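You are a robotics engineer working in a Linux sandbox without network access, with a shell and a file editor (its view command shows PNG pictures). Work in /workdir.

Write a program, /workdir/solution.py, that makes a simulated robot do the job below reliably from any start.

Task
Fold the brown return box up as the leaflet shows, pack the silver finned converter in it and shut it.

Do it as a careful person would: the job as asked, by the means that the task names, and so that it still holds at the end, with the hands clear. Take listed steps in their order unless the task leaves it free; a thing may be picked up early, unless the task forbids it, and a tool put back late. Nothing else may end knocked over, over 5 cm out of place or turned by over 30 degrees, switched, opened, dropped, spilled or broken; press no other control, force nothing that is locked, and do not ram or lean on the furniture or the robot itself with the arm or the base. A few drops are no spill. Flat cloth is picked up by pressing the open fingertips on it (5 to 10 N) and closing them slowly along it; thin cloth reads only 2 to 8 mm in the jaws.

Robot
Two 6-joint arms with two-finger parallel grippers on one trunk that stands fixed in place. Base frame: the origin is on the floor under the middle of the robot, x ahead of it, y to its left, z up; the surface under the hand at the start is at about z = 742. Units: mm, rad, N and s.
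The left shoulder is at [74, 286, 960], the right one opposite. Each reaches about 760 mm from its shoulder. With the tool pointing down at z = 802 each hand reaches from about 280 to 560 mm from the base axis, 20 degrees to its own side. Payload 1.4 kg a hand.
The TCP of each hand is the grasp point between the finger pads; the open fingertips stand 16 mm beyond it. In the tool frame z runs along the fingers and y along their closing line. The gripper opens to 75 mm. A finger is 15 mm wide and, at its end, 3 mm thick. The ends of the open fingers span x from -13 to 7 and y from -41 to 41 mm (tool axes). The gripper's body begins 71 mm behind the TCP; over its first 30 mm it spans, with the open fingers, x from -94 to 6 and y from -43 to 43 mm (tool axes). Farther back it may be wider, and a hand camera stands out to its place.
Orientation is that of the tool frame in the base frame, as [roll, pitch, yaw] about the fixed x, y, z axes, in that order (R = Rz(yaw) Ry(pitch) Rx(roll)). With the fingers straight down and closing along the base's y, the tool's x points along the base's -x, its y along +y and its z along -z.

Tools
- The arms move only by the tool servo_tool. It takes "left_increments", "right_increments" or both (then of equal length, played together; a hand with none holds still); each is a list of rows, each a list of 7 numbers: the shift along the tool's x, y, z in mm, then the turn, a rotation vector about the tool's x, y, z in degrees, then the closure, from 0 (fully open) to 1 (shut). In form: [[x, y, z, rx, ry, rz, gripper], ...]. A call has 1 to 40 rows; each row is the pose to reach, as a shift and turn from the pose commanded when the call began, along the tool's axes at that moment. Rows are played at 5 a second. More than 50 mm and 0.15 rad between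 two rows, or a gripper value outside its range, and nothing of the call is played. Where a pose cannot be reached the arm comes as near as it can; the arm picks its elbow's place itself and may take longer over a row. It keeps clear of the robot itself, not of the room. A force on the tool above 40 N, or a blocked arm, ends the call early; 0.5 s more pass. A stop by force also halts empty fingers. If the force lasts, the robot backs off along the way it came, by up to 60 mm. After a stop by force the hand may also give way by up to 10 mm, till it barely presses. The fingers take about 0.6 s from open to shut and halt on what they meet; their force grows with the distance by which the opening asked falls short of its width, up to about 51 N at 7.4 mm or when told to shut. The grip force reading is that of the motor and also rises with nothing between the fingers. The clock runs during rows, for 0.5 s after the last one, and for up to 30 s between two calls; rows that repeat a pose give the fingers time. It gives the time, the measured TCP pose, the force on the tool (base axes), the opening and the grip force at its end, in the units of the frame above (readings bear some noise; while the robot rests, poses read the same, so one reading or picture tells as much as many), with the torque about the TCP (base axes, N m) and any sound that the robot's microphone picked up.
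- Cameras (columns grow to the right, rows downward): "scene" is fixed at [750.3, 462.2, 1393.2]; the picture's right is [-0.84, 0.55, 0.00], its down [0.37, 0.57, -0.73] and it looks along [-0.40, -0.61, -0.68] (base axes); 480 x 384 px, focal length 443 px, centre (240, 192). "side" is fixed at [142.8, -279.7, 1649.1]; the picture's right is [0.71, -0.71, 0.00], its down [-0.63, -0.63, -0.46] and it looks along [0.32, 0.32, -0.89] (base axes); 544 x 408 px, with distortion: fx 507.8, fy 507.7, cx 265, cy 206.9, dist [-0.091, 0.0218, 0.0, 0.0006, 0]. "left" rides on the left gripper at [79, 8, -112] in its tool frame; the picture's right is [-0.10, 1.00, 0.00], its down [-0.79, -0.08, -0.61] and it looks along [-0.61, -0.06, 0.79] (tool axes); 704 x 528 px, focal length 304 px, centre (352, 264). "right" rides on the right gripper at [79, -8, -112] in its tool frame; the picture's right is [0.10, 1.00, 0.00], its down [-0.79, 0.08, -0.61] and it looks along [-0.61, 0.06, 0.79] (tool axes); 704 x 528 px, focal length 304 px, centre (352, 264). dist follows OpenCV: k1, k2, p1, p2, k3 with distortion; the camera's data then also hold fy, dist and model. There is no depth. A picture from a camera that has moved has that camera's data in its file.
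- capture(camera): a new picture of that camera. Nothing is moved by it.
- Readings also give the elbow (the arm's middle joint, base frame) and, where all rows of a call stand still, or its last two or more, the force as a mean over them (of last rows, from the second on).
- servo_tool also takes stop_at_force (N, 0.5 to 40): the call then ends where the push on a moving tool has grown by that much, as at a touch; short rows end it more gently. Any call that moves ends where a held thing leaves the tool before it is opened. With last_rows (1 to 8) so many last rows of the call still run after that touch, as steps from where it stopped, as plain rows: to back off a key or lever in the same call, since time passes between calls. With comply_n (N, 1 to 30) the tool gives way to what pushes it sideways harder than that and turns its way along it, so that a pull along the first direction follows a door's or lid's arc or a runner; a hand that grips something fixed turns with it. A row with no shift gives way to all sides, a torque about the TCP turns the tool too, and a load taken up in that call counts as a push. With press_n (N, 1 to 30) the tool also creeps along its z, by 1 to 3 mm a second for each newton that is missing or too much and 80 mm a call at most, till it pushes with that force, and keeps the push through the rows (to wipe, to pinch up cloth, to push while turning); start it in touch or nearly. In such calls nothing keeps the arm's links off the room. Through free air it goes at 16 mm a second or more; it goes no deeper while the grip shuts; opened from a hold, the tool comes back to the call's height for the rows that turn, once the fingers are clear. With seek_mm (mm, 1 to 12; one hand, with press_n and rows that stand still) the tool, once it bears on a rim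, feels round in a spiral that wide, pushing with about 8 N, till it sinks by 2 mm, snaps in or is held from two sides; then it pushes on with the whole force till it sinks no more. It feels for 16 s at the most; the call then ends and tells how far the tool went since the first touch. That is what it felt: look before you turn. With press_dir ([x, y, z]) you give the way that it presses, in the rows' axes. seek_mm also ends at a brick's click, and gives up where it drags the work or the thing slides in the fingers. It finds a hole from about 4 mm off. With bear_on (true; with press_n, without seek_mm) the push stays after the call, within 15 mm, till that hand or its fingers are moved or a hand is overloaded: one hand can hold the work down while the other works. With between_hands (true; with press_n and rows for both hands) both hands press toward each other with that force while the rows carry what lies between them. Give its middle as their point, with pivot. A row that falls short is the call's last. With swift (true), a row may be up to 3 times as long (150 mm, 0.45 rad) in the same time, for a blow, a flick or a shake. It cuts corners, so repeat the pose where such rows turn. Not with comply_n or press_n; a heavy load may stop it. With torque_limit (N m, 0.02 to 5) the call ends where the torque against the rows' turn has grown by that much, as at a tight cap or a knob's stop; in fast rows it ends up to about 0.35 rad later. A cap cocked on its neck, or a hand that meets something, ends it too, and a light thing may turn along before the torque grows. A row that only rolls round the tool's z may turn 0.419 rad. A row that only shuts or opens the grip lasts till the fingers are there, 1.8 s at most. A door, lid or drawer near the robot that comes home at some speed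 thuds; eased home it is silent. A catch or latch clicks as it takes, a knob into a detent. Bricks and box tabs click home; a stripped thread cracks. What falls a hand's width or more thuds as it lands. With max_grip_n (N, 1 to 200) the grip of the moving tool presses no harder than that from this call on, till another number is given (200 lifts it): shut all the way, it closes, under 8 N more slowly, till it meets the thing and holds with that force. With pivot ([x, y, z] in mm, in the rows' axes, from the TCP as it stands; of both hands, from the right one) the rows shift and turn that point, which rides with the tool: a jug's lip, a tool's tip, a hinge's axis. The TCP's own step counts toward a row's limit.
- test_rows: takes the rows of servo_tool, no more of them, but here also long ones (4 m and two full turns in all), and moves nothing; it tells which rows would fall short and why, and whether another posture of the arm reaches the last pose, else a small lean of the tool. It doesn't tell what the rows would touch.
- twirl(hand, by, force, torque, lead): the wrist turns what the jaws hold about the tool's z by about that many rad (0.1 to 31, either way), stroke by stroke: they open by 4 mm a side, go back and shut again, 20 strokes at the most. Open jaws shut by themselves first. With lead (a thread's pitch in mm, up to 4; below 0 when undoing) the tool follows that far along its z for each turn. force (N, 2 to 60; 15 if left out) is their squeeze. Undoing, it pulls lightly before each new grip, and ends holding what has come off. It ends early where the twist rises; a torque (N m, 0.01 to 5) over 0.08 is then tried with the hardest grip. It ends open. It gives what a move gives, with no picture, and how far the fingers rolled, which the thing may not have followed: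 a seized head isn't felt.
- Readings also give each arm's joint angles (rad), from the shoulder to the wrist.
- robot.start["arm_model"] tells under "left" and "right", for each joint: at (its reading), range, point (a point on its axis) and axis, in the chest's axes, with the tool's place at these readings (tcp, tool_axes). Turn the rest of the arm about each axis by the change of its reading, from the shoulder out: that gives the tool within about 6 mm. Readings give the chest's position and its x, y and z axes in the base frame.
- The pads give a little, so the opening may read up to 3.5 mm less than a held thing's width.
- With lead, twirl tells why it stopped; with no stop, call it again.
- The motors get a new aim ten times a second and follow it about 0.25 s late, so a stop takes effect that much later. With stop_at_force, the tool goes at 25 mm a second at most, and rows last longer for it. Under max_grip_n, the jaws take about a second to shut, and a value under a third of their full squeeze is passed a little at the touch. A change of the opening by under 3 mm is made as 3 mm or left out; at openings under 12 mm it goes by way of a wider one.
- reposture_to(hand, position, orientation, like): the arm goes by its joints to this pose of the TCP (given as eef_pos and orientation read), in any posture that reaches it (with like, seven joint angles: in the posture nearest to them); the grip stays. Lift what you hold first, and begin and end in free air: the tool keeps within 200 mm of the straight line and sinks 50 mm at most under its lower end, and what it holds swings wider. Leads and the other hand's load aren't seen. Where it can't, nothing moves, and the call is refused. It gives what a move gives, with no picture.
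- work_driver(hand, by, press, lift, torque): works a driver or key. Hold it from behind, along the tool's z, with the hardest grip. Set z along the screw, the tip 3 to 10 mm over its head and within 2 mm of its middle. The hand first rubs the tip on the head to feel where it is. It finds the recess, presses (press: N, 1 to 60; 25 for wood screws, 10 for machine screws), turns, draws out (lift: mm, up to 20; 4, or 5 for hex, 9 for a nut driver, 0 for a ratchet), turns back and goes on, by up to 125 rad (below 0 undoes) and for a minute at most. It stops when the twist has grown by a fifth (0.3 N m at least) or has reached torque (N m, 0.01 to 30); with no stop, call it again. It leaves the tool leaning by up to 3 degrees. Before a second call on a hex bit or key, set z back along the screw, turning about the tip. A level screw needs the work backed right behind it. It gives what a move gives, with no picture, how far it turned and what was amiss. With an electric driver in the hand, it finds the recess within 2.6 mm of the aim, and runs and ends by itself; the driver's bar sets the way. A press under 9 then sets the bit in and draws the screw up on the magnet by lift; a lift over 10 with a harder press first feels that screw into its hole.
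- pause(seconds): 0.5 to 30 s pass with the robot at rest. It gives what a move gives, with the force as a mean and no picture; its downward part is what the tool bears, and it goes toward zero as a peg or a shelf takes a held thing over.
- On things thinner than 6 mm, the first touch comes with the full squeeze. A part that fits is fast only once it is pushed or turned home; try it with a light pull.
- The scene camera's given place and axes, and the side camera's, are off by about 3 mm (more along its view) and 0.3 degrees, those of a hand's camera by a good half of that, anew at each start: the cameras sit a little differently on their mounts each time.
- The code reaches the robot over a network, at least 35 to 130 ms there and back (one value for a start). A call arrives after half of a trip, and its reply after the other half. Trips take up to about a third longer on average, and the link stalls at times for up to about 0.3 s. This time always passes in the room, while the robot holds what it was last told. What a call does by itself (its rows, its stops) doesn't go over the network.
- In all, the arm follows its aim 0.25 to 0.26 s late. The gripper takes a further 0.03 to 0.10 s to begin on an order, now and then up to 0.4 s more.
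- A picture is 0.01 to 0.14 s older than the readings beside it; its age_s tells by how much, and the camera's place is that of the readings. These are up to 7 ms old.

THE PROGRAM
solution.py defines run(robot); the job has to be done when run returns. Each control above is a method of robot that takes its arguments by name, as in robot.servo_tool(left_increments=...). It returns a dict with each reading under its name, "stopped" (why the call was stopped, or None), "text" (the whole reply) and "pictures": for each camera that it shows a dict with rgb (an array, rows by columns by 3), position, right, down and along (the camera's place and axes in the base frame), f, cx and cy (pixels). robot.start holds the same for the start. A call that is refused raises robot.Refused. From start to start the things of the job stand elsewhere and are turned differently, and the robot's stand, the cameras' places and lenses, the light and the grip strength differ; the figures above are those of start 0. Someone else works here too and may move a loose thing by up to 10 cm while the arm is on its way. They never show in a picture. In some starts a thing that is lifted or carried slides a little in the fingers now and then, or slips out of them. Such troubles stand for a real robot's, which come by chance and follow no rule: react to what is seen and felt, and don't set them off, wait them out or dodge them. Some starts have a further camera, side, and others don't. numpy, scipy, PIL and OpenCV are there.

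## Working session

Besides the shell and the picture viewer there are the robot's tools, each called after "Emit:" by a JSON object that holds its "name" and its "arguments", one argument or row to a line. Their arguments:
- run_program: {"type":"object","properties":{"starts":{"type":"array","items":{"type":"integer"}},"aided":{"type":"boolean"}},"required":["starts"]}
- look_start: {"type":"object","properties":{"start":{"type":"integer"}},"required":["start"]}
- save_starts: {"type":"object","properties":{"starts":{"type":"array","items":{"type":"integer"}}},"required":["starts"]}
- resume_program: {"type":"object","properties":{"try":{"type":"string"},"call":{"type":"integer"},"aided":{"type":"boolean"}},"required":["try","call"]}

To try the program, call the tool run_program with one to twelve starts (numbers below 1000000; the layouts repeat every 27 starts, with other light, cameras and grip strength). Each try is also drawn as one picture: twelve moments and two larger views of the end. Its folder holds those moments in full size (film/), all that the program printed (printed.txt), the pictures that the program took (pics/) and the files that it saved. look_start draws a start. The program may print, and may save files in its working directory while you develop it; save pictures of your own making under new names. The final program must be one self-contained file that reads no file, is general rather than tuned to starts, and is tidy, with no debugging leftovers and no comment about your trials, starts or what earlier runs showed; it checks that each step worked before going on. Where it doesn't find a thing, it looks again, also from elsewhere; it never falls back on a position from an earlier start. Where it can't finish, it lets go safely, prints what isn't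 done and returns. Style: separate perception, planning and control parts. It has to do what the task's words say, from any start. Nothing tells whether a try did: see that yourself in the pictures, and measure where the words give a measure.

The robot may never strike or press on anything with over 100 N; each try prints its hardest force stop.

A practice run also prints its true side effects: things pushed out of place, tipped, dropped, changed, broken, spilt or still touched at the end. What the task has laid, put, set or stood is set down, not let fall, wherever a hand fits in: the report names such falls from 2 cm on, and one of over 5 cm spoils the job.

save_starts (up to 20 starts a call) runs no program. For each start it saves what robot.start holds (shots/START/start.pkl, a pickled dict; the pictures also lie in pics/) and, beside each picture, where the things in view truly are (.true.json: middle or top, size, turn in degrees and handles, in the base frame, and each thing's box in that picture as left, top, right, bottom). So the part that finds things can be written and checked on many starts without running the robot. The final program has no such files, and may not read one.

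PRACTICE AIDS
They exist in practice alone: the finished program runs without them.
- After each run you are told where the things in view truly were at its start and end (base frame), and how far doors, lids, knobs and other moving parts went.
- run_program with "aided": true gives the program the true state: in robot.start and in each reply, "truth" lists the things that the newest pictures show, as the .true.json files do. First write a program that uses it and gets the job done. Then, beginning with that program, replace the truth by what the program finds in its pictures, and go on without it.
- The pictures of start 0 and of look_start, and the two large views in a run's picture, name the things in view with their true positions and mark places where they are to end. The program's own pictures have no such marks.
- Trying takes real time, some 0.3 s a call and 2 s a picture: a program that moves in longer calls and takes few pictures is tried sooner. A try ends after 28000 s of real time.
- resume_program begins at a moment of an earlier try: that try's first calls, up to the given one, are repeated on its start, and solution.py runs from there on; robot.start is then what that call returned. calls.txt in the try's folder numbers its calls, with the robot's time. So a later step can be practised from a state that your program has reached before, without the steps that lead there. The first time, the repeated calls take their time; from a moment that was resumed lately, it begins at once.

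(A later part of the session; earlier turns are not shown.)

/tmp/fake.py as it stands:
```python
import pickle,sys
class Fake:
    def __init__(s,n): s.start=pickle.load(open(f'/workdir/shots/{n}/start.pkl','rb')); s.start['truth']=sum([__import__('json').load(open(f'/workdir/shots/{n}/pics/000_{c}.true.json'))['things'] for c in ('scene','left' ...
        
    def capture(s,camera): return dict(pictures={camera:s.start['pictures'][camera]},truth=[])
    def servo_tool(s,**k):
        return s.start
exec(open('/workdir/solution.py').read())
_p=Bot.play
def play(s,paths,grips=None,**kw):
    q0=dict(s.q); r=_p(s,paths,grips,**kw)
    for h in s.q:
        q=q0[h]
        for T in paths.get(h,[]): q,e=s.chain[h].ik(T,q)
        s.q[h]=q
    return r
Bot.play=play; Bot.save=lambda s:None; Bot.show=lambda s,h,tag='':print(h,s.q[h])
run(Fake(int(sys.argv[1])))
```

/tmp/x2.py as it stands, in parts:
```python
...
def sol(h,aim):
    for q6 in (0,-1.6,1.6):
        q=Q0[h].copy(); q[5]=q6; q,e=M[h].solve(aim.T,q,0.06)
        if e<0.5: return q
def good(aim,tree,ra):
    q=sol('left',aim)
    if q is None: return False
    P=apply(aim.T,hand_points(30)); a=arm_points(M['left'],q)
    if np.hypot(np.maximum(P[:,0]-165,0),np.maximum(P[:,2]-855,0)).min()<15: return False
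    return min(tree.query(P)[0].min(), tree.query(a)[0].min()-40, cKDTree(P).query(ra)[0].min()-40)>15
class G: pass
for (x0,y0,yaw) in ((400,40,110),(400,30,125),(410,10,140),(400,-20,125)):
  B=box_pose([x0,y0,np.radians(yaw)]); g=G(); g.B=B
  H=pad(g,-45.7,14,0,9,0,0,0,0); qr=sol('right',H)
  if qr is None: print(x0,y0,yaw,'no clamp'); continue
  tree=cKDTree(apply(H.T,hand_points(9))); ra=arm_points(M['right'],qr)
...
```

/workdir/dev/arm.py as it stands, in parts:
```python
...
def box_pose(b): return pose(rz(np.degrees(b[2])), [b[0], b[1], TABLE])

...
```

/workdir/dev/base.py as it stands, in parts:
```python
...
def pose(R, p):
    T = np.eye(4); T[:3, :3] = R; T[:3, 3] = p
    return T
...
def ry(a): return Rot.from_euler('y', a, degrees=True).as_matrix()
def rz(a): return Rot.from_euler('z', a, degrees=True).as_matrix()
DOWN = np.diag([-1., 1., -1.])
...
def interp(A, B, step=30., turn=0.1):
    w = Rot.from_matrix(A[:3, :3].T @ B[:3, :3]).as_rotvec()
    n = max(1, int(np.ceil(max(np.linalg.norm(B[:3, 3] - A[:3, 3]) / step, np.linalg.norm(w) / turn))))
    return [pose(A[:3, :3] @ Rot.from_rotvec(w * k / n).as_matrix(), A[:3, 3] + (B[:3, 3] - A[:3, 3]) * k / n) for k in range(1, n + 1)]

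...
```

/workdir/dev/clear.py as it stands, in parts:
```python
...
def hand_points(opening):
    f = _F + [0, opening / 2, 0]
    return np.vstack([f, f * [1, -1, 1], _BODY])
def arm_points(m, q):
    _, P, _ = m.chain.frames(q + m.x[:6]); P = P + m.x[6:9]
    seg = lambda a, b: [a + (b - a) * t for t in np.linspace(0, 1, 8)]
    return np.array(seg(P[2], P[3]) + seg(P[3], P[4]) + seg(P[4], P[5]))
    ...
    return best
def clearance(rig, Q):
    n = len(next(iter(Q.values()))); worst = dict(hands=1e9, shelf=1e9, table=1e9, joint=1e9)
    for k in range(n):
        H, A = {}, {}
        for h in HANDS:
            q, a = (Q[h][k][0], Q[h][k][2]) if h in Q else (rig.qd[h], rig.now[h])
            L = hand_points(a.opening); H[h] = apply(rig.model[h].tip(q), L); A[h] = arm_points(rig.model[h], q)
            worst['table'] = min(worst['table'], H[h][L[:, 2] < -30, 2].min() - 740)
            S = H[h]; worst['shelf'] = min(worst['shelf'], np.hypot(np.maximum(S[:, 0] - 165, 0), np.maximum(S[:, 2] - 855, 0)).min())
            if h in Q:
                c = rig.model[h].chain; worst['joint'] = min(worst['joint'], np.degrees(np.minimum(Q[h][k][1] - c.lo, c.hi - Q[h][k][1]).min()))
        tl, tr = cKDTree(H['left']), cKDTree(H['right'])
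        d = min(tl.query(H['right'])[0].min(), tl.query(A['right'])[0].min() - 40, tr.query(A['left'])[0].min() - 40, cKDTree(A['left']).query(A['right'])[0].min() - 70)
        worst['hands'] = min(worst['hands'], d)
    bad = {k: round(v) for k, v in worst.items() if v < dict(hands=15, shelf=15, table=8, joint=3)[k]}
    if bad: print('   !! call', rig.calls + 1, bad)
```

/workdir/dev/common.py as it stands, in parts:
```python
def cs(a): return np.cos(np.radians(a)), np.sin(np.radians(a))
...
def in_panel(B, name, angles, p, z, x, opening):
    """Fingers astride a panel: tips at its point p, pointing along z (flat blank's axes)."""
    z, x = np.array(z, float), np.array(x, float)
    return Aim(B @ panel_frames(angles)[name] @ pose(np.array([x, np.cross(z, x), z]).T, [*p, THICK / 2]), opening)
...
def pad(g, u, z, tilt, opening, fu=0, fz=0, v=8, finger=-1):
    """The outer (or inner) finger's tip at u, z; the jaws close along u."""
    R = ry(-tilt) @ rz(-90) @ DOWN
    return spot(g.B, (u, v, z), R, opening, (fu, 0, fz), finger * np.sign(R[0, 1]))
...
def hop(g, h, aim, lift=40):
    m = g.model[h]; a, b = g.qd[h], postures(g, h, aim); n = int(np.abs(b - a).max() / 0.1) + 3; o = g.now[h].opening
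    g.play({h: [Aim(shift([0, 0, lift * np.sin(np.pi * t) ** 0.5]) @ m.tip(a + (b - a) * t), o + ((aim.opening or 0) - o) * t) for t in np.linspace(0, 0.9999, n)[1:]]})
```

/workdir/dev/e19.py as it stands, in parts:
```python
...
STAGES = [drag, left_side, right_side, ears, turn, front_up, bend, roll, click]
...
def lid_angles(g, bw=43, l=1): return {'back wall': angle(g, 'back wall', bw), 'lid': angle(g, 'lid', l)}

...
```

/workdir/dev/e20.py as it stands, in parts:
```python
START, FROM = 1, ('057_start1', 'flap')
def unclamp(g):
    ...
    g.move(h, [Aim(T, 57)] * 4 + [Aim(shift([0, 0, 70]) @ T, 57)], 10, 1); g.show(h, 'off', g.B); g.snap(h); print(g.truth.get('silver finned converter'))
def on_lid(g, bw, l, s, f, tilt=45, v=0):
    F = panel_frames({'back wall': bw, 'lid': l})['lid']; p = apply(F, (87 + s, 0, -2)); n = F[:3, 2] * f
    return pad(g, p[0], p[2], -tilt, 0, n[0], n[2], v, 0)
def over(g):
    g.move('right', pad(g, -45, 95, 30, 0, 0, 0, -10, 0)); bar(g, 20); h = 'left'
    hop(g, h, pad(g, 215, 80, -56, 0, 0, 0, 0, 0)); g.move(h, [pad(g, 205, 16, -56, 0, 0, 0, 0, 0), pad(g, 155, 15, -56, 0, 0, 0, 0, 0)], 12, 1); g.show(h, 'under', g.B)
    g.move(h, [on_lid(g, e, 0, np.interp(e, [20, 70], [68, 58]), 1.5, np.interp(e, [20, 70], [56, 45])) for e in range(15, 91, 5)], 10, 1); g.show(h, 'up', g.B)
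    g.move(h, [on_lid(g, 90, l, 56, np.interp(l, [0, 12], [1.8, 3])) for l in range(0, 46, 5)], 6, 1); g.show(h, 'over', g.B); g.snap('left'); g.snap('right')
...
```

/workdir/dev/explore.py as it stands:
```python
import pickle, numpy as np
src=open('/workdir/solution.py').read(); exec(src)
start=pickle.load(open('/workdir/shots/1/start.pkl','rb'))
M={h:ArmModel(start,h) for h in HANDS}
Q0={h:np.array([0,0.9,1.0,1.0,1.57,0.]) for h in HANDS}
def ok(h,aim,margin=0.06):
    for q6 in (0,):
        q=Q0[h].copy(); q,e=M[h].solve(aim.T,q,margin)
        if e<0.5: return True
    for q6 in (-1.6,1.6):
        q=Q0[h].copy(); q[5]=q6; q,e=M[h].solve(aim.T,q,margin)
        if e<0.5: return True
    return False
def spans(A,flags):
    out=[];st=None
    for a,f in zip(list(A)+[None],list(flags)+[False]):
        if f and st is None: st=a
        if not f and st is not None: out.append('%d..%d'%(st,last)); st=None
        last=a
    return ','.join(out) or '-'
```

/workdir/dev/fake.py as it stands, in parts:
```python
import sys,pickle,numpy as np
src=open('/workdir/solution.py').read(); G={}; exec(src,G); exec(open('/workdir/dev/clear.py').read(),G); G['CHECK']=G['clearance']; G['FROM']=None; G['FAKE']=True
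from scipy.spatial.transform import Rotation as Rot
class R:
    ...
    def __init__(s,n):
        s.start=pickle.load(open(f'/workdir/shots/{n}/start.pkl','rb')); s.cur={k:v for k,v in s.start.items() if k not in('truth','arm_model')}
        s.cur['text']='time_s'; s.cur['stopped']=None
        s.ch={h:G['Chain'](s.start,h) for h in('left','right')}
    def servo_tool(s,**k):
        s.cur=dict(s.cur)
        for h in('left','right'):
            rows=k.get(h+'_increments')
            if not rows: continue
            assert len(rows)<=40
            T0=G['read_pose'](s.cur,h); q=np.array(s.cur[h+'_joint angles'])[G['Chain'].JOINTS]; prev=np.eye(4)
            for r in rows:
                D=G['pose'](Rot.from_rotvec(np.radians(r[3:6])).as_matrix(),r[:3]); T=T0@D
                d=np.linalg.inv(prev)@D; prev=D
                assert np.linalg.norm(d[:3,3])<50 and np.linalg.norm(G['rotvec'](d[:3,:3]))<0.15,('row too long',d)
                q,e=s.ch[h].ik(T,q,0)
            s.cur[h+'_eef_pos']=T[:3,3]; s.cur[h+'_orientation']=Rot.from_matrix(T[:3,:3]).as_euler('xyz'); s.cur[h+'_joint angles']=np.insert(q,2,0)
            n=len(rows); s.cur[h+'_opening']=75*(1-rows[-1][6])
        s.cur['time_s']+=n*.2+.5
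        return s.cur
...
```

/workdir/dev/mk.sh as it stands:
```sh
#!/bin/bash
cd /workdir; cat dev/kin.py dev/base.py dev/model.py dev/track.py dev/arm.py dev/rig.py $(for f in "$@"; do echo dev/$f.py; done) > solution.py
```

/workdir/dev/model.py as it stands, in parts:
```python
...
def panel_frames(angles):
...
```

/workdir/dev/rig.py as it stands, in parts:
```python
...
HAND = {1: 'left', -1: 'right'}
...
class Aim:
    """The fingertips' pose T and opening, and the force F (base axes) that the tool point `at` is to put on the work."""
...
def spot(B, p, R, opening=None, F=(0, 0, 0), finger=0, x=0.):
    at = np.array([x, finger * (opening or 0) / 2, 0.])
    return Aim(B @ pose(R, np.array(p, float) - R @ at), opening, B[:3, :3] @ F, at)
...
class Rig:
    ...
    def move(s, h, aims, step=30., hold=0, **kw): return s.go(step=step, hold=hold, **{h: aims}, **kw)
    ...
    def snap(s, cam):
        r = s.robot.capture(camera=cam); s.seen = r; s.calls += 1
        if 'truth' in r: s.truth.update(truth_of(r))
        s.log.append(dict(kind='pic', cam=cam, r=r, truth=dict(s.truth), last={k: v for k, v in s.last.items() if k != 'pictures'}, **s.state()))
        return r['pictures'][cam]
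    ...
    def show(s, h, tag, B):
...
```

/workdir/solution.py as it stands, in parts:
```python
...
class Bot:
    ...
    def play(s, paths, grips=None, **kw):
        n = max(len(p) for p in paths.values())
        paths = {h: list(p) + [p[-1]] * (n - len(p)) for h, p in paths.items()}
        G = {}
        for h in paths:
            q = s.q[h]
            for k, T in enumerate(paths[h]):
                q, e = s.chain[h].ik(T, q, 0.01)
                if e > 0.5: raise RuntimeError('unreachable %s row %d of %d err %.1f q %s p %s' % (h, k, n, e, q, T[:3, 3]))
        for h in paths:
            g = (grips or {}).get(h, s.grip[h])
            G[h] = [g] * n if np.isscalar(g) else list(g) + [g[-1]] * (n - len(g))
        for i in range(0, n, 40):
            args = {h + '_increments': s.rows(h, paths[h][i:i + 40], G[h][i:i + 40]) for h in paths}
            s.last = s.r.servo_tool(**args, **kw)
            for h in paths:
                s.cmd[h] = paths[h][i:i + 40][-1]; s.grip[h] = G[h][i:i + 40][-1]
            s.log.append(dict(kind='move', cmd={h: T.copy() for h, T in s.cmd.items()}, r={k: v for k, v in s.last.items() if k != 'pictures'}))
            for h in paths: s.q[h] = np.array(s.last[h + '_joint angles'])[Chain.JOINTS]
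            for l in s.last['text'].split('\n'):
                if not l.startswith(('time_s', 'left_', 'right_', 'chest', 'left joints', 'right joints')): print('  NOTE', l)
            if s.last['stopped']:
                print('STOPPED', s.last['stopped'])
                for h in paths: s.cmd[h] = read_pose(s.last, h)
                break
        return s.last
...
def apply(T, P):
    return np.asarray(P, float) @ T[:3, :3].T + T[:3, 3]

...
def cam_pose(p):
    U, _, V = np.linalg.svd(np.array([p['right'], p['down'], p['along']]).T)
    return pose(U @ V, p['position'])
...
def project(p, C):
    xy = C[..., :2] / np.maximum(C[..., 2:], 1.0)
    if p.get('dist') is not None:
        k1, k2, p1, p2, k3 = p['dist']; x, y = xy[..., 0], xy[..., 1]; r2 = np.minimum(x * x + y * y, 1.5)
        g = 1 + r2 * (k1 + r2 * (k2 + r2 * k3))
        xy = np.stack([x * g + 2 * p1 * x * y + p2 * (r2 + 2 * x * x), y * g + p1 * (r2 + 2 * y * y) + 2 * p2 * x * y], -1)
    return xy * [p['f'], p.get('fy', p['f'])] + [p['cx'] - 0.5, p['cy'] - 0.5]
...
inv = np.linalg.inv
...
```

View /workdir/runs/058_start1/film.png

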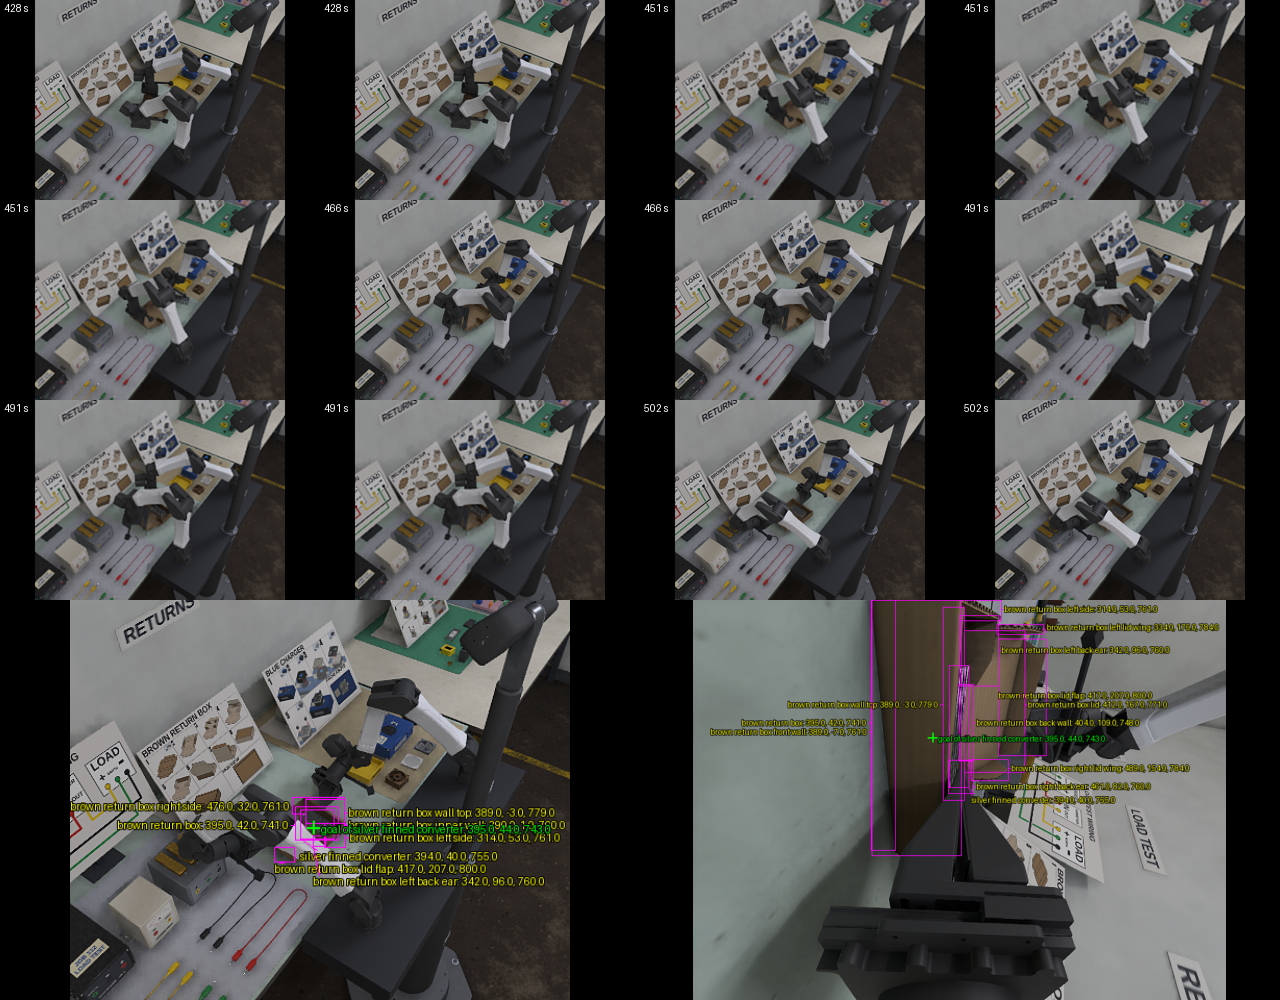

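```bash
cd /workdir; cat > /tmp/grid.py <<'EOF'
import sys,pickle,numpy as np,cv2
exec(open('/workdir/solution.py').read())
def grid(n,cam,k=2.4,z=740):
    st=pickle.load(open(f'/workdir/shots/{n}/start.pkl','rb')); p=st['pictures'][cam]; T=inv(cam_pose(p))
    im=cv2.resize(p['rgb'][...,::-1],None,fx=k,fy=k,interpolation=cv2.INTER_CUBIC)
    for x in range(200,701,100):
        for y in range(-400,601,100):
            C=apply(T,[x,y,z])
            if C[2]<10: continue
            q=((project(p,C)+.5)*k).astype(int); cv2.circle(im,tuple(map(int,q)),2,(0,0,255),-1); cv2.putText(im,'%d,%d'%(x/100,y/100),(int(q[0])+3,int(q[1])),0,0.4,(255,0,0),1,cv2.LINE_AA)
    return im
cv2.imwrite('/workdir/v/a.png',grid(int(sys.argv[1]),sys.argv[2]))
EOF
python3 /tmp/grid.py 1 scene; python3 - <<'EOF'
import json,glob
for n in range(27):
    D={}
    for f in glob.glob(f'/workdir/shots/{n}/pics/*.true.json'):
        d=json.load(open(f)); d=d if isinstance(d,list) else d.get('things',d)
        for t in d: D[t['name']]=t
    g=lambda k:(D[k]['centre'][:2]+[D[k]['yaw']]) if k in D else None
    print(n,'tray',g('tray'),'box',g('brown return box'),'conv',g('silver finned converter'),'fan',g('burnt fan'),'chg',g('blue charger'),[k for k in D if not k.startswith('brown') and k not in('tray','silver finned converter','burnt fan','blue charger','white dust filter')])
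EOF
```

```text
0 tray [410.0, -310.0, -90.0] box [394.0, -33.0, -93.0] conv [377.0, -201.0, -158.0] fan [279.0, -330.0, -96.0] chg [404.0, -485.0, -90.0] []
1 tray [410.0, -260.0, -90.0] box [386.0, 92.0, -77.0] conv [328.0, -132.0, 17.0] fan [279.0, -280.0, -96.0] chg None []
2 tray [460.0, -210.0, -90.0] box [390.0, 116.0, -76.0] conv [457.0, -97.0, 22.0] fan [329.0, -229.0, -96.0] chg None []
3 tray None box [421.0, 76.0, -100.0] conv [432.0, -94.0, -166.0] fan None chg [404.0, -385.0, -90.0] ['grey finger guard']
4 tray None box [384.0, 168.0, -67.0] conv [461.0, -16.0, 141.0] fan None chg [355.0, -335.0, -90.0] ['new fan', 'grey finger guard', 'black test lead']
5 tray None box [381.0, 97.0, -81.0] conv [534.0, -86.0, -122.0] fan None chg [455.0, -385.0, -90.0] ['grey finger guard']
6 tray [509.0, -160.0, -90.0] box [496.0, 118.0, -121.0] conv [385.0, -67.0, 74.0] fan [379.0, -180.0, -96.0] chg [504.0, -335.0, -90.0] []
7 tray None box [313.0, 53.0, -84.0] conv [287.0, -128.0, 45.0] fan [279.0, -279.0, -96.0] chg None []
8 tray None box [362.0, 137.0, -80.0] conv [468.0, -89.0, -176.0] fan None chg [355.0, -385.0, -90.0] ['new fan', 'grey finger guard', 'black test lead']
9 tray [460.0, -210.0, -90.0] box [384.0, 87.0, -92.0] conv [593.0, -94.0, -14.0] fan [329.0, -230.0, -96.0] chg None []
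10 tray None box [323.0, 94.0, -99.0] conv [451.0, -68.0, -3.0] fan [229.0, -229.0, -96.0] chg [355.0, -385.0, -90.0] ['grey finger guard', 'new fan']
11 tray None box [426.0, 80.0, -92.0] conv [500.0, -125.0, 75.0] fan [279.0, -280.0, -96.0] chg [404.0, -435.0, -90.0] ['grey finger guard', 'black test lead', 'new fan']
12 tray [360.0, -160.0, -90.0] box [310.0, 163.0, -64.0] conv [240.0, -25.0, 63.0] fan [229.0, -180.0, -96.0] chg None []
13 tray None box [301.0, 135.0, -104.0] conv [372.0, -82.0, 122.0] fan None chg [355.0, -385.0, -90.0] ['new fan', 'grey finger guard']
14 tray [360.0, -160.0, -90.0] box [395.0, 137.0, -62.0] conv [234.0, -39.0, -4.0] fan [229.0, -179.0, -96.0] chg None []
15 tray [460.0, -210.0, -90.0] box [405.0, 109.0, -97.0] conv [401.0, -100.0, 20.0] fan [329.0, -230.0, -96.0] chg None []
16 tray None box [394.0, 75.0, -65.0] conv [452.0, -90.0, -139.0] fan None chg [405.0, -385.0, -90.0] ['new fan', 'grey finger guard']
17 tray [360.0, -160.0, -90.0] box [380.0, 137.0, -61.0] conv [357.0, -46.0, 24.0] fan [229.0, -180.0, -96.0] chg None []
18 tray None box [364.0, 99.0, -109.0] conv [499.0, -83.0, 5.0] fan None chg [454.0, -385.0, -90.0] ['grey finger guard']
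19 tray [360.0, -210.0, -90.0] box [327.0, 123.0, -84.0] conv [343.0, -81.0, -8.0] fan [229.0, -230.0, -96.0] chg None []
20 tray [360.0, -210.0, -90.0] box [334.0, 124.0, -128.0] conv [241.0, -81.0, 21.0] fan [229.0, -230.0, -96.0] chg None ['black test lead']
21 tray [360.0, -160.0, -90.0] box [267.0, 137.0, -93.0] conv [333.0, -30.0, 165.0] fan [229.0, -180.0, -96.0] chg None []
22 tray None box [327.0, 199.0, -94.0] conv [462.0, -30.0, -116.0] fan [229.0, -180.0, -96.0] chg [354.0, -335.0, -90.0] ['grey finger guard', 'new fan', 'black test lead']
23 tray None box [329.0, 137.0, -87.0] conv [463.0, -36.0, 143.0] fan None chg [404.0, -335.0, -90.0] ['new fan', 'grey finger guard']
24 tray None box [335.0, 163.0, -60.0] conv [403.0, -53.0, -163.0] fan None chg [404.0, -335.0, -90.0] ['grey finger guard', 'new fan']
25 tray [460.0, -260.0, -90.0] box [390.0, 11.0, -102.0] conv [369.0, -142.0, -13.0] fan [329.0, -280.0, -96.0] chg None []
26 tray None box [396.0, 202.0, -121.0] conv [383.0, 12.0, -143.0] fan None chg [355.0, -285.0, -90.0] ['new fan', 'grey finger guard']
```

View /workdir/v/a.png

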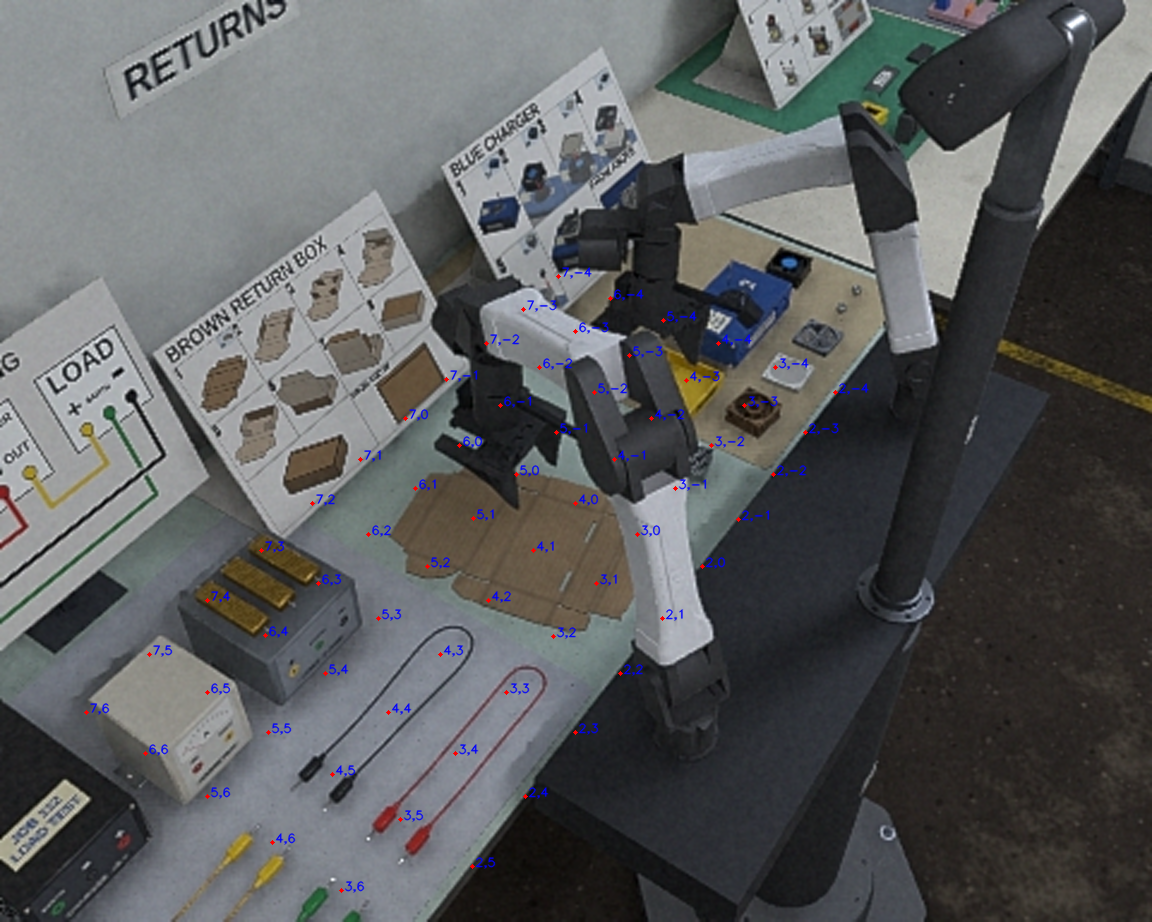

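```bash
cd /workdir
python3 - <<'EOF'
s=open('dev/e20.py').read()
s=s.replace("('057_start1', 'flap')","('058_start1', 'pack')")
s=s.replace("def on_lid(g","def poke(g, u, z, tilt, fu=0, fz=0, v=10, skew=25): return spot(g.B, (u, v, z), rz(skew) @ ry(tilt) @ rz(-90) @ DOWN, 0, (fu, 0, fz))\ndef on_lid(g")
s=s.replace("return pad(g, p[0], p[2], -tilt, 0, n[0], n[2], v, 0)","return poke(g, p[0], p[2], tilt, n[0], n[2], skew=np.interp(bw + l, [40, 100], [25, 10]))")
s=s.replace("hop(g, h, pad(g, 215, 80, -56, 0, 0, 0, 0, 0)); g.move(h, [pad(g, 205, 16, -56, 0, 0, 0, 0, 0), pad(g, 155, 15, -56, 0, 0, 0, 0, 0)], 12, 1)","hop(g, h, poke(g, 195, 85, 56)); g.move(h, [poke(g, 185, 20, 56), poke(g, 155, 18, 56)], 12, 1)")
open('dev/e20.py','w').write(s)
s=open('dev/clear.py').read()
s=s.replace("worst = dict(hands=1e9, shelf=1e9, table=1e9, joint=1e9)","worst = dict(hands=1e9, shelf=1e9, table=1e9, joint=1e9, scenery=1e9)")
s=s.replace("            if h in Q:\n","            worst['scenery'] = min(worst['scenery'], scenery_gap(S))\n            if h in Q:\n")
s=s.replace("table=8, joint=3)","table=8, joint=3, scenery=15)")
s=s.replace("def clearance(","STAND = (200, -200)\ndef scenery_gap(P):\n    L = P - [*STAND, 740]\n    boxes = [((305, 525, 0), (420, 660, 78)), ((150, -112, 0), (270, -8, 26)), ((45, -115, 0), (115, -45, 27)), ((140, -230, 0), (270, -120, 80)), ((455, -400, 0), (700, 900, 300))]\n    return min(np.linalg.norm(np.maximum(np.maximum(np.array(lo) - L, L - hi), 0), axis=1).min() for lo, hi in boxes)\ndef clearance(")
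open('dev/clear.py','w').write(s)
EOF
dev/mk.sh cal common e19 e20 main; time python3 dev/fake.py 1 2>&1 | grep -E '!!|Error|=='
```

```text
== drag call 8 t=14
== left_side call 20 t=45
== right_side call 30 t=69
== ears call 56 t=162
   !! call 62 {'hands': 14}
== turn call 69 t=189
== front_up call 79 t=214
== bend call 93 t=235
== roll call 107 t=254
== click call 121 t=282
== back_ears call 139 t=348
== raise_lid call 152 t=381
== wings call 169 t=436
== flap call 184 t=471
== pack call 198 t=495
== over call 207 t=513
== tuck call 228 t=533
== shut call 238 t=546
real	0m21.219s
user	0m21.144s
sys	0m0.189s
```

Emit:
{"name": "resume_program", "arguments": {
  "try": "058_start1",
  "call": 186,
  "aided": true
}}

```text
start 1: the program ran to its end; ended at 552 s after 44 calls; force stops 0; side effects: pk box lid is still touched; picture: runs/059_start1/film.png
truly, at the start (base frame, mm): brown return box middle [386.0, 92.0, 741.0], turned -77.0 degrees; silver finned converter middle [328.0, -132.0, 752.0], turned 17.0 degrees; brown return box inside top [387.0, 93.0, 743.0], turned -77.0 degrees; brown return box left side middle [364.0, 191.0, 741.0], turned to 0.0 degrees (shut 90.0, open 0.0); brown return box left front ear middle [296.0, 175.0, 741.0], turned to -0.0 degrees (shut 90.0, open 0.0); brown return box right front ear middle [340.0, -21.0, 741.0], turned to -0.0 degrees (shut 90.0, open 0.0); brown return box left back ear middle [430.0, 205.0, 741.0], turned to 0.0 degrees (shut 90.0, open 0.0); brown return box front wall middle [319.0, 77.0, 741.0], turned to -0.0 degrees (shut 90.0, open 0.0); brown return box wall top middle [297.0, 73.0, 741.0], turned to -0.0 degrees (shut 90.0, open 0.0); brown return box back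 wall middle [452.0, 107.0, 741.0], turned to 0.0 degrees (shut 90.0, open 0.0); brown return box inner wall middle [276.0, 68.0, 741.0], turned to 0.0 degrees (shut 90.0, open 0.0); brown return box right side middle [408.0, -6.0, 741.0], turned to 0.0 degrees (shut 90.0, open 0.0); brown return box left lid wing middle [497.0, 209.0, 741.0], turned to 0.0 degrees (shut 90.0, open 0.0); brown return box lid middle [514.0, 121.0, 741.0], turned to 0.0 degrees (shut 90.0, open 0.0); burnt fan middle [279.0, -280.0, 754.0], turned -96.0 degrees; tray middle [410.0, -260.0, 754.0], turned -90.0 degrees
truly, at the end (base frame, mm): brown return box middle [397.0, -26.0, 741.0], turned 3.0 degrees; silver finned converter middle [395.0, -24.0, 755.0], turned 2.0 degrees; brown return box inside top [396.0, -24.0, 743.0], turned 3.0 degrees; brown return box lid flap middle [394.0, 20.0, 867.0], turned to 73.5 degrees (shut 90.0, open 0.0); brown return box lid middle [393.0, 37.0, 820.0], turned to 28.3 degrees (shut 90.0, open 0.0); brown return box wall top middle [399.0, -72.0, 779.0], turned to 94.4 degrees (shut 90.0, open 0.0); brown return box left lid wing middle [315.0, 20.0, 821.0], turned to 80.1 degrees (shut 90.0, open 0.0); brown return box inner wall middle [399.0, -68.0, 760.0], turned to 84.5 degrees (shut 90.0, open 0.0); brown return box front wall middle [399.0, -75.0, 761.0], turned to 89.2 degrees (shut 90.0, open 0.0); brown return box left front ear middle [341.0, -75.0, 760.0], turned to 89.5 degrees (shut 90.0, open 0.0); brown return box back wall middle [394.0, 31.0, 759.0], turned to 64.6 degrees (shut 90.0, open 0.0); brown return box right lid wing middle [473.0, 28.0, 821.0], turned to 80.1 degrees (shut 90.0, open 0.0); brown return box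 left back ear middle [334.0, 17.0, 760.0], turned to 87.8 degrees (shut 90.0, open 0.0); brown return box left side middle [315.0, -30.0, 761.0], turned to 89.5 degrees (shut 90.0, open 0.0); brown return box right back ear middle [454.0, 24.0, 760.0], turned to 87.3 degrees (shut 90.0, open 0.0); brown return box right side middle [478.0, -22.0, 761.0], turned to 89.5 degrees (shut 90.0, open 0.0)
truly, parts that move: brown return box left side turns from 90 (shut) to 0 (open) degrees: 0 at the start, 0 to 89.7 on the way, 89.5 at the end; brown return box left front ear turns from 90 (shut) to 0 (open) degrees: -0 at the start, -0 to 89.5 on the way, 89.5 at the end; brown return box right front ear turns from 90 (shut) to 0 (open) degrees: -0 at the start, -0 to -0 on the way, -0 at the end; brown return box left back ear turns from 90 (shut) to 0 (open) degrees: 0 at the start, 0 to 97 on the way, 87.8 at the end; brown return box front wall turns from 90 (shut) to 0 (open) degrees: -0 at the start, -0 to 90.3 on the way, 89.2 at the end; brown return box wall top turns from 90 (shut) to 0 (open) degrees: -0 at the start, -0 to 94.5 on the way, 94.4 at the end; brown return box back wall turns from 90 (shut) to 0 (open) degrees: 0 at the start, 0 to 91.1 on the way, 64.6 at the end; brown return box inner wall turns from 90 (shut) to 0 (open) degrees: 0 at the start, 0 to 84.6 on the way, 84.5 at the end
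bar r -35.4 -7.3 41.1 F -0.1 -0.1 -19.6 |ls=90 rs=90 lfe=90 rfe=90 lbe=88 rbe=84 llw=84 rlw=84 fw=90 bw=21 wt=94 iw=84 lf=74| 395 42 82 0
under l 155.6 10.8 16.7 F -0.8 -0.8 -0.7 || 
up l 52.0 11.6 100.3 F -1.7 -0.1 -0.7 |lbe=89 rbe=89 bw=86 l=6| 
over l 11.5 9.7 82.8 F -2.2 -0.0 -2.3 |bw=91 l=42| 
== over call 195 t=510
ready r -80.6 -0.4 53.1 F -0.0 0.1 -0.2 || 
lid k2 o0 l 2.9 8.7 79.7 F -4.3 -0.8 -6.4 |l=46| 396 37 83 0
lid k2 o0 l -4.7 6.2 79.4 F -4.8 -0.8 -12.7 |lbe=91 rbe=90 llw=82 rlw=83| 396 29 83 0
near k1 o0 r -61.1 -1.0 51.3 F 0.6 0.1 -2.0 || 
flap k2 o0 r -50.6 2.1 43.5 F 1.9 -0.2 0.5 |llw=82 rlw=82 lf=87| 
flap k2 o0 r -32.2 -0.9 44.9 F 1.6 0.1 2.3 |lf=118| 
lid k2 o0 l -5.3 6.3 79.8 F -7.8 -1.7 -16.3 || 396 28 83 0
lid k2 o0 l -9.0 5.0 79.6 F -8.7 -1.8 -18.5 |lbe=93 rbe=92 lf=123| 397 25 83 0
== tuck call 220 t=534
away r -98.3 -1.0 88.9 F -0.6 0.1 1.1 |lbe=97 rbe=97 llw=80 rlw=80 lf=74| 
lid k1 o0 l -12.8 1.7 61.0 F -3.1 -0.1 -15.9 |lbe=95 rbe=94| 396 1 88 0
lid k1 o0 l -12.8 1.8 61.0 F -3.2 -0.5 -19.2 || 
pressed l -6.2 2.5 54.5 F -2.7 0.0 -16.5 || 
off l -5.5 13.4 99.3 F 0.4 0.0 0.2 |lbe=88 rbe=87 bw=65 l=28| 397 -26 93 0
later l -5.5 13.1 99.4 F 0.4 0.0 0.1 || 
== shut call 230 t=552
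```

```bash
cd /workdir; ls runs/059_start1/pics; cat dev/mont.py
```

```text
239_right.json
239_right.png
247_left.json
247_left.png
248_right.json
248_right.png
265_left.json
265_left.png
266_right.json
266_right.png
273_left.json
273_left.png
274_right.json
274_right.png
283_left.json
283_left.png
284_right.json
284_right.png
import sys,cv2,numpy as np,glob
# usage: mont.py out cols scale files...
out,cols,sc=sys.argv[1],int(sys.argv[2]),float(sys.argv[3])
ims=[]
for f in sys.argv[4:]:
    im=cv2.imread(f); im=cv2.resize(im,None,fx=sc,fy=sc,interpolation=cv2.INTER_AREA if sc<1 else cv2.INTER_CUBIC)
    cv2.putText(im,f.split('/')[-1][:-4],(4,16),0,0.55,(0,255,255),1,cv2.LINE_AA); ims.append(im)
H=max(i.shape[0] for i in ims);W=max(i.shape[1] for i in ims)
ims=[cv2.copyMakeBorder(i,0,H-i.shape[0],0,W-i.shape[1],0) for i in ims]
while len(ims)%cols: ims.append(np.zeros_like(ims[0]))
cv2.imwrite(out,np.vstack([np.hstack(ims[i:i+cols]) for i in range(0,len(ims),cols)]))
```

```bash
cd /workdir; P=runs/059_start1/pics; python3 dev/mont.py v/m.png 2 1 $P/247_left.png $P/248_right.png $P/265_left.png $P/266_right.png
```

```text
(no output)
```

View /workdir/v/m.png

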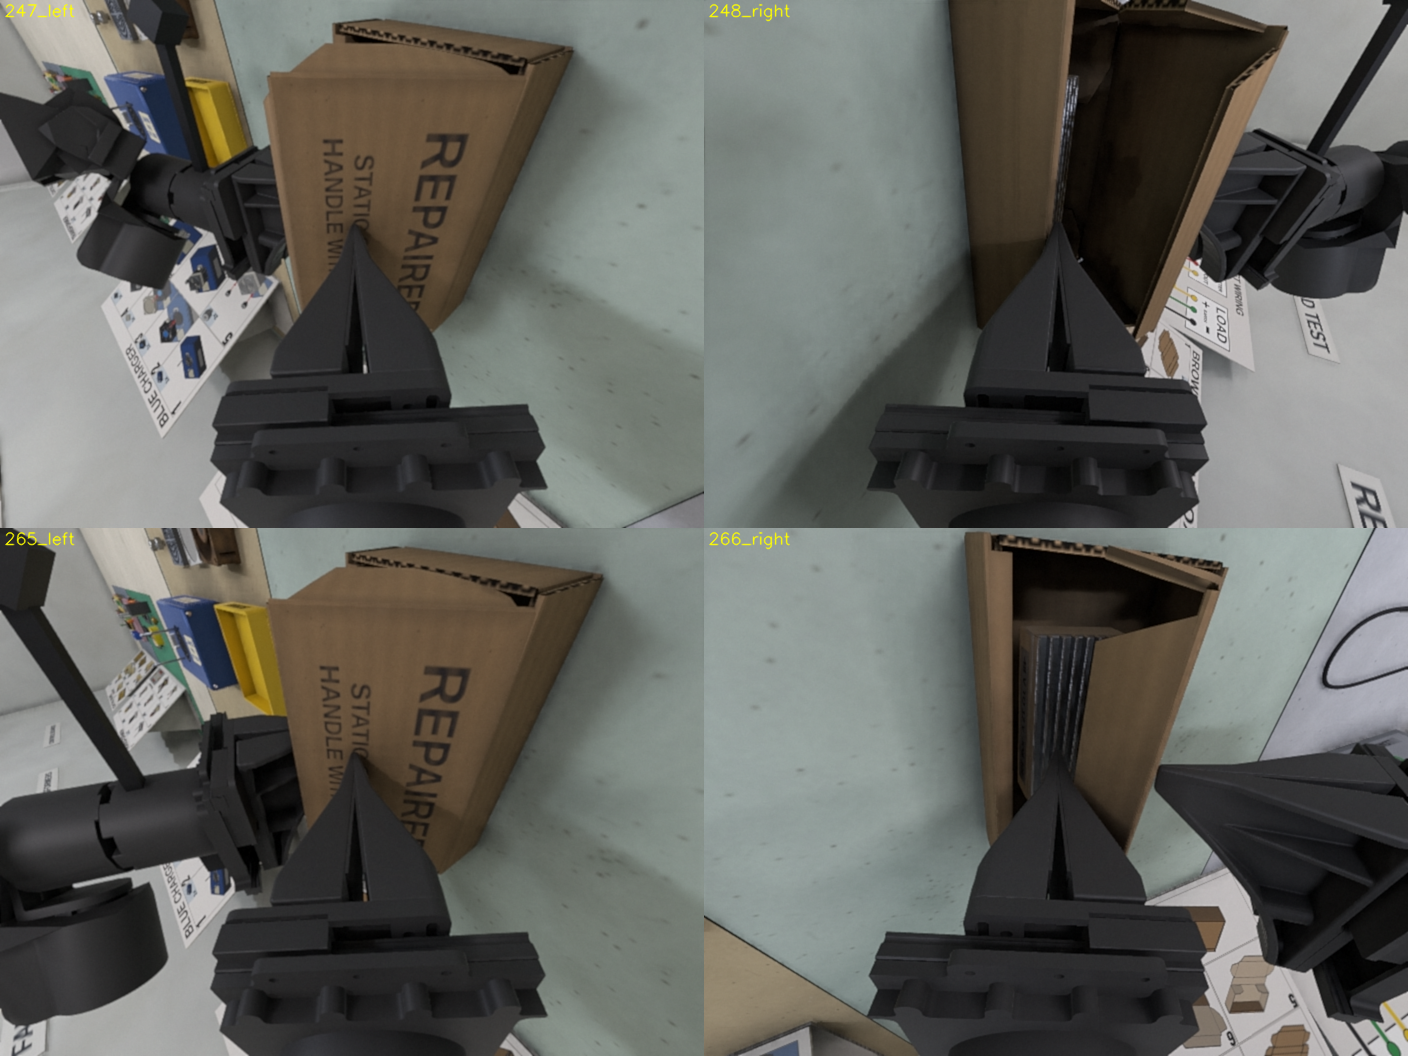

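```bash
cd /workdir
cat > dev/e21.py <<'EOF'
START, FROM = 1, ('056_start1', 'wings')
def flatten(g, s):
    h = 'left'; L = lid_angles(g, 36); k = 20 if s > 0 else 0; c, n = cs(k); z = np.array([-c, -n, 0]); x = np.array([-n, c, 0])
    def at(ell, opening, low=0, back=0, e=4, f=0):
        F = g.B @ panel_frames({**L, 'back wall': L['back wall'] + e})['lid']
        p = np.array([128, s * (77 - ell), low + opening / 2]) - back * z
        return Aim(F @ pose(np.array([x, np.cross(z, x), z]).T, p), opening, F[:3, 1] * -s * f)
    a, b = (-34, 18) if s > 0 else (-24, 29)
    hop(g, h, at(a, 50, -14, 60, 0)); g.move(h, [at(a, 50, -14, 0, 0), at(a, 25, 0)], 10, 2); g.show(h, 'beside', g.B)
    g.move(h, [at(a + 14, 25), at((a + b) / 2, 24, f=1.5), at(b, 22, f=2)], 5, 2); g.show(h, 'swept', g.B)
    g.move(h, [at(b, 0, 3)], 5, 5); g.show(h, 'squeezed %.1f' % g.last[h + '_opening'], g.B); g.snap(h)
    g.move(h, [at(b, 22)] * 2 + [at(b - 10, 54, -8, 0, 0)] * 2 + [at(b - 10, 54, -8, 85, 0)], 12, 1); g.show(h, 'off', g.B)
def squeeze(g):
    flatten(g, 1); flatten(g, -1); hop(g, 'left', pad(g, 215, 150, -45, 75, 0, 0, 0, 0))
STAGES.insert(STAGES.index(flap), squeeze)
EOF
dev/mk.sh cal common e19 e20 e21 main; time python3 dev/fake.py 1 2>&1 | sed -n '/== wings/,$p' | grep -E '!!|Error|=='
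```

```text
== wings call 169 t=436
TypeError: unsupported operand type(s) for -: 'NoneType' and 'float'
real	0m23.935s
user	0m23.881s
sys	0m0.149s
```

```bash
cd /workdir; cat > /tmp/x5.py <<'EOF'
exec(open('/tmp/x2.py').read().split('for (x0,y0,yaw)')[0])
def at(B,e,s,k,ell,opening,low=0,back=0,roll=0):
    c,n=cs(k); z=np.array([-c,-n,0]); x=np.array([-n,c,0])
    F=B@panel_frames({'back wall':e})['lid']; p=np.array([128,s*(77-ell),low+opening/2])-back*z
    return Aim(F@pose(np.array([x,np.cross(z,x),z]).T@rz(roll),p),opening)
for (x0,y0,yaw) in ((441,-8,117),(385,62,90),(385,0,90),(400,30,100),(385,100,90)):
  B=box_pose([x0,y0,np.radians(yaw)]); g=G(); g.B=B
  H=pad(g,-45.7,14,0,9,0,0,0,0); qr=sol('right',H)
  if qr is None: print(x0,y0,yaw,'no clamp'); continue
  tree=cKDTree(apply(H.T,hand_points(9))); ra=arm_points(M['right'],qr)
  K=np.arange(-40,41,10)
  for e in (40,):
    for s in (1,-1):
        a,b=(-34,18) if s>0 else (-24,29)
        print(x0,y0,yaw,'s',s,[spans(K,[good(at(B,e,s,k,l,25,0,bk),tree,ra) for k in K]) for l,bk in ((a,60),(a,0),(b,0),(b-10,85))])
        row=[]
        for lean in (0,15,25,40):
            c,n=cs(lean)
            f=[good(in_panel(B,HAND[s]+' lid wing',{'back wall':e,HAND[s]+' lid wing':a},(144,s*100),(-c,-s*n,0),(n,-s*c,0),0),tree,ra) for a in A]
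            row.append('l%d %s'%(lean,spans(A,f)))
        print('      pinch',' | '.join(row))
EOF
python3 /tmp/x5.py
```

```text
441 -8 117 s 1 ['-40..10', '-40..-20', '-40..10', '-40..20']
      pinch l0 30..170 | l15 30..170 | l25 40..170 | l40 40..170
441 -8 117 s -1 ['-20..40', '-30..40', '-40..40', '-30..40']
      pinch l0 0..160 | l15 0..170 | l25 0..170 | l40 50..170
385 62 90 s 1 ['-30..10', '-40..-10', '-30..10', '-20..20']
      pinch l0 60..170 | l15 40..170 | l25 50..170 | l40 50..150
385 62 90 s -1 ['0..40', '-10..40', '-10..40', '0..40']
      pinch l0 0..110 | l15 40..130 | l25 60..140 | l40 120..150
385 0 90 s 1 ['-30..10', '-40..-10', '-30..10', '-20..20']
      pinch l0 40..170 | l15 40..170 | l25 50..170 | l40 50..160
385 0 90 s -1 ['0..40', '-10..40', '-20..40', '-10..40']
      pinch l0 0..130 | l15 20..140 | l25 60..150 | l40 90..90,120..160
400 30 100 s 1 ['-40..10', '-40..-20', '-40..10', '-30..20']
      pinch l0 40..170 | l15 40..170 | l25 50..170 | l40 50..170
400 30 100 s -1 ['-10..40', '-20..40', '-20..40', '-10..40']
      pinch l0 0..130 | l15 0..150 | l25 40..160 | l40 70..170
385 100 90 s 1 ['-20..10', '-40..-10', '-30..10', '-10..20']
      pinch l0 80..170 | l15 60..170 | l25 50..170 | l40 50..150
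385 100 90 s -1 ['0..40', '0..40', '-10..40', '0..40']
      pinch l0 0..100 | l15 40..120 | l25 60..130 | l40 120..140
```

```bash
cd /workdir; python3 - <<'EOF'
s=open('dev/e21.py').read()
s=s.replace("k = 20 if s > 0 else 0","k = -20 if s > 0 else 0").replace("np.array([128, s","np.array([143 if s > 0 else 130, s").replace("(-34, 18) if s > 0 else (-24, 29)","(-54, 15) if s > 0 else (-24, 34)")
open('dev/e21.py','w').write(s)
EOF
dev/mk.sh cal common e19 e20 e21 main; time python3 dev/fake.py 1 2>&1 | sed -n '/== wings/,$p' | grep -E '!!|Error|=='
```

```text
== wings call 169 t=436
   !! call 171 {'shelf': 13}
== squeeze call 182 t=463
== flap call 197 t=498
== pack call 211 t=522
== over call 220 t=541
== tuck call 241 t=560
== shut call 251 t=573
real	0m24.002s
user	0m24.008s
sys	0m0.176s
```

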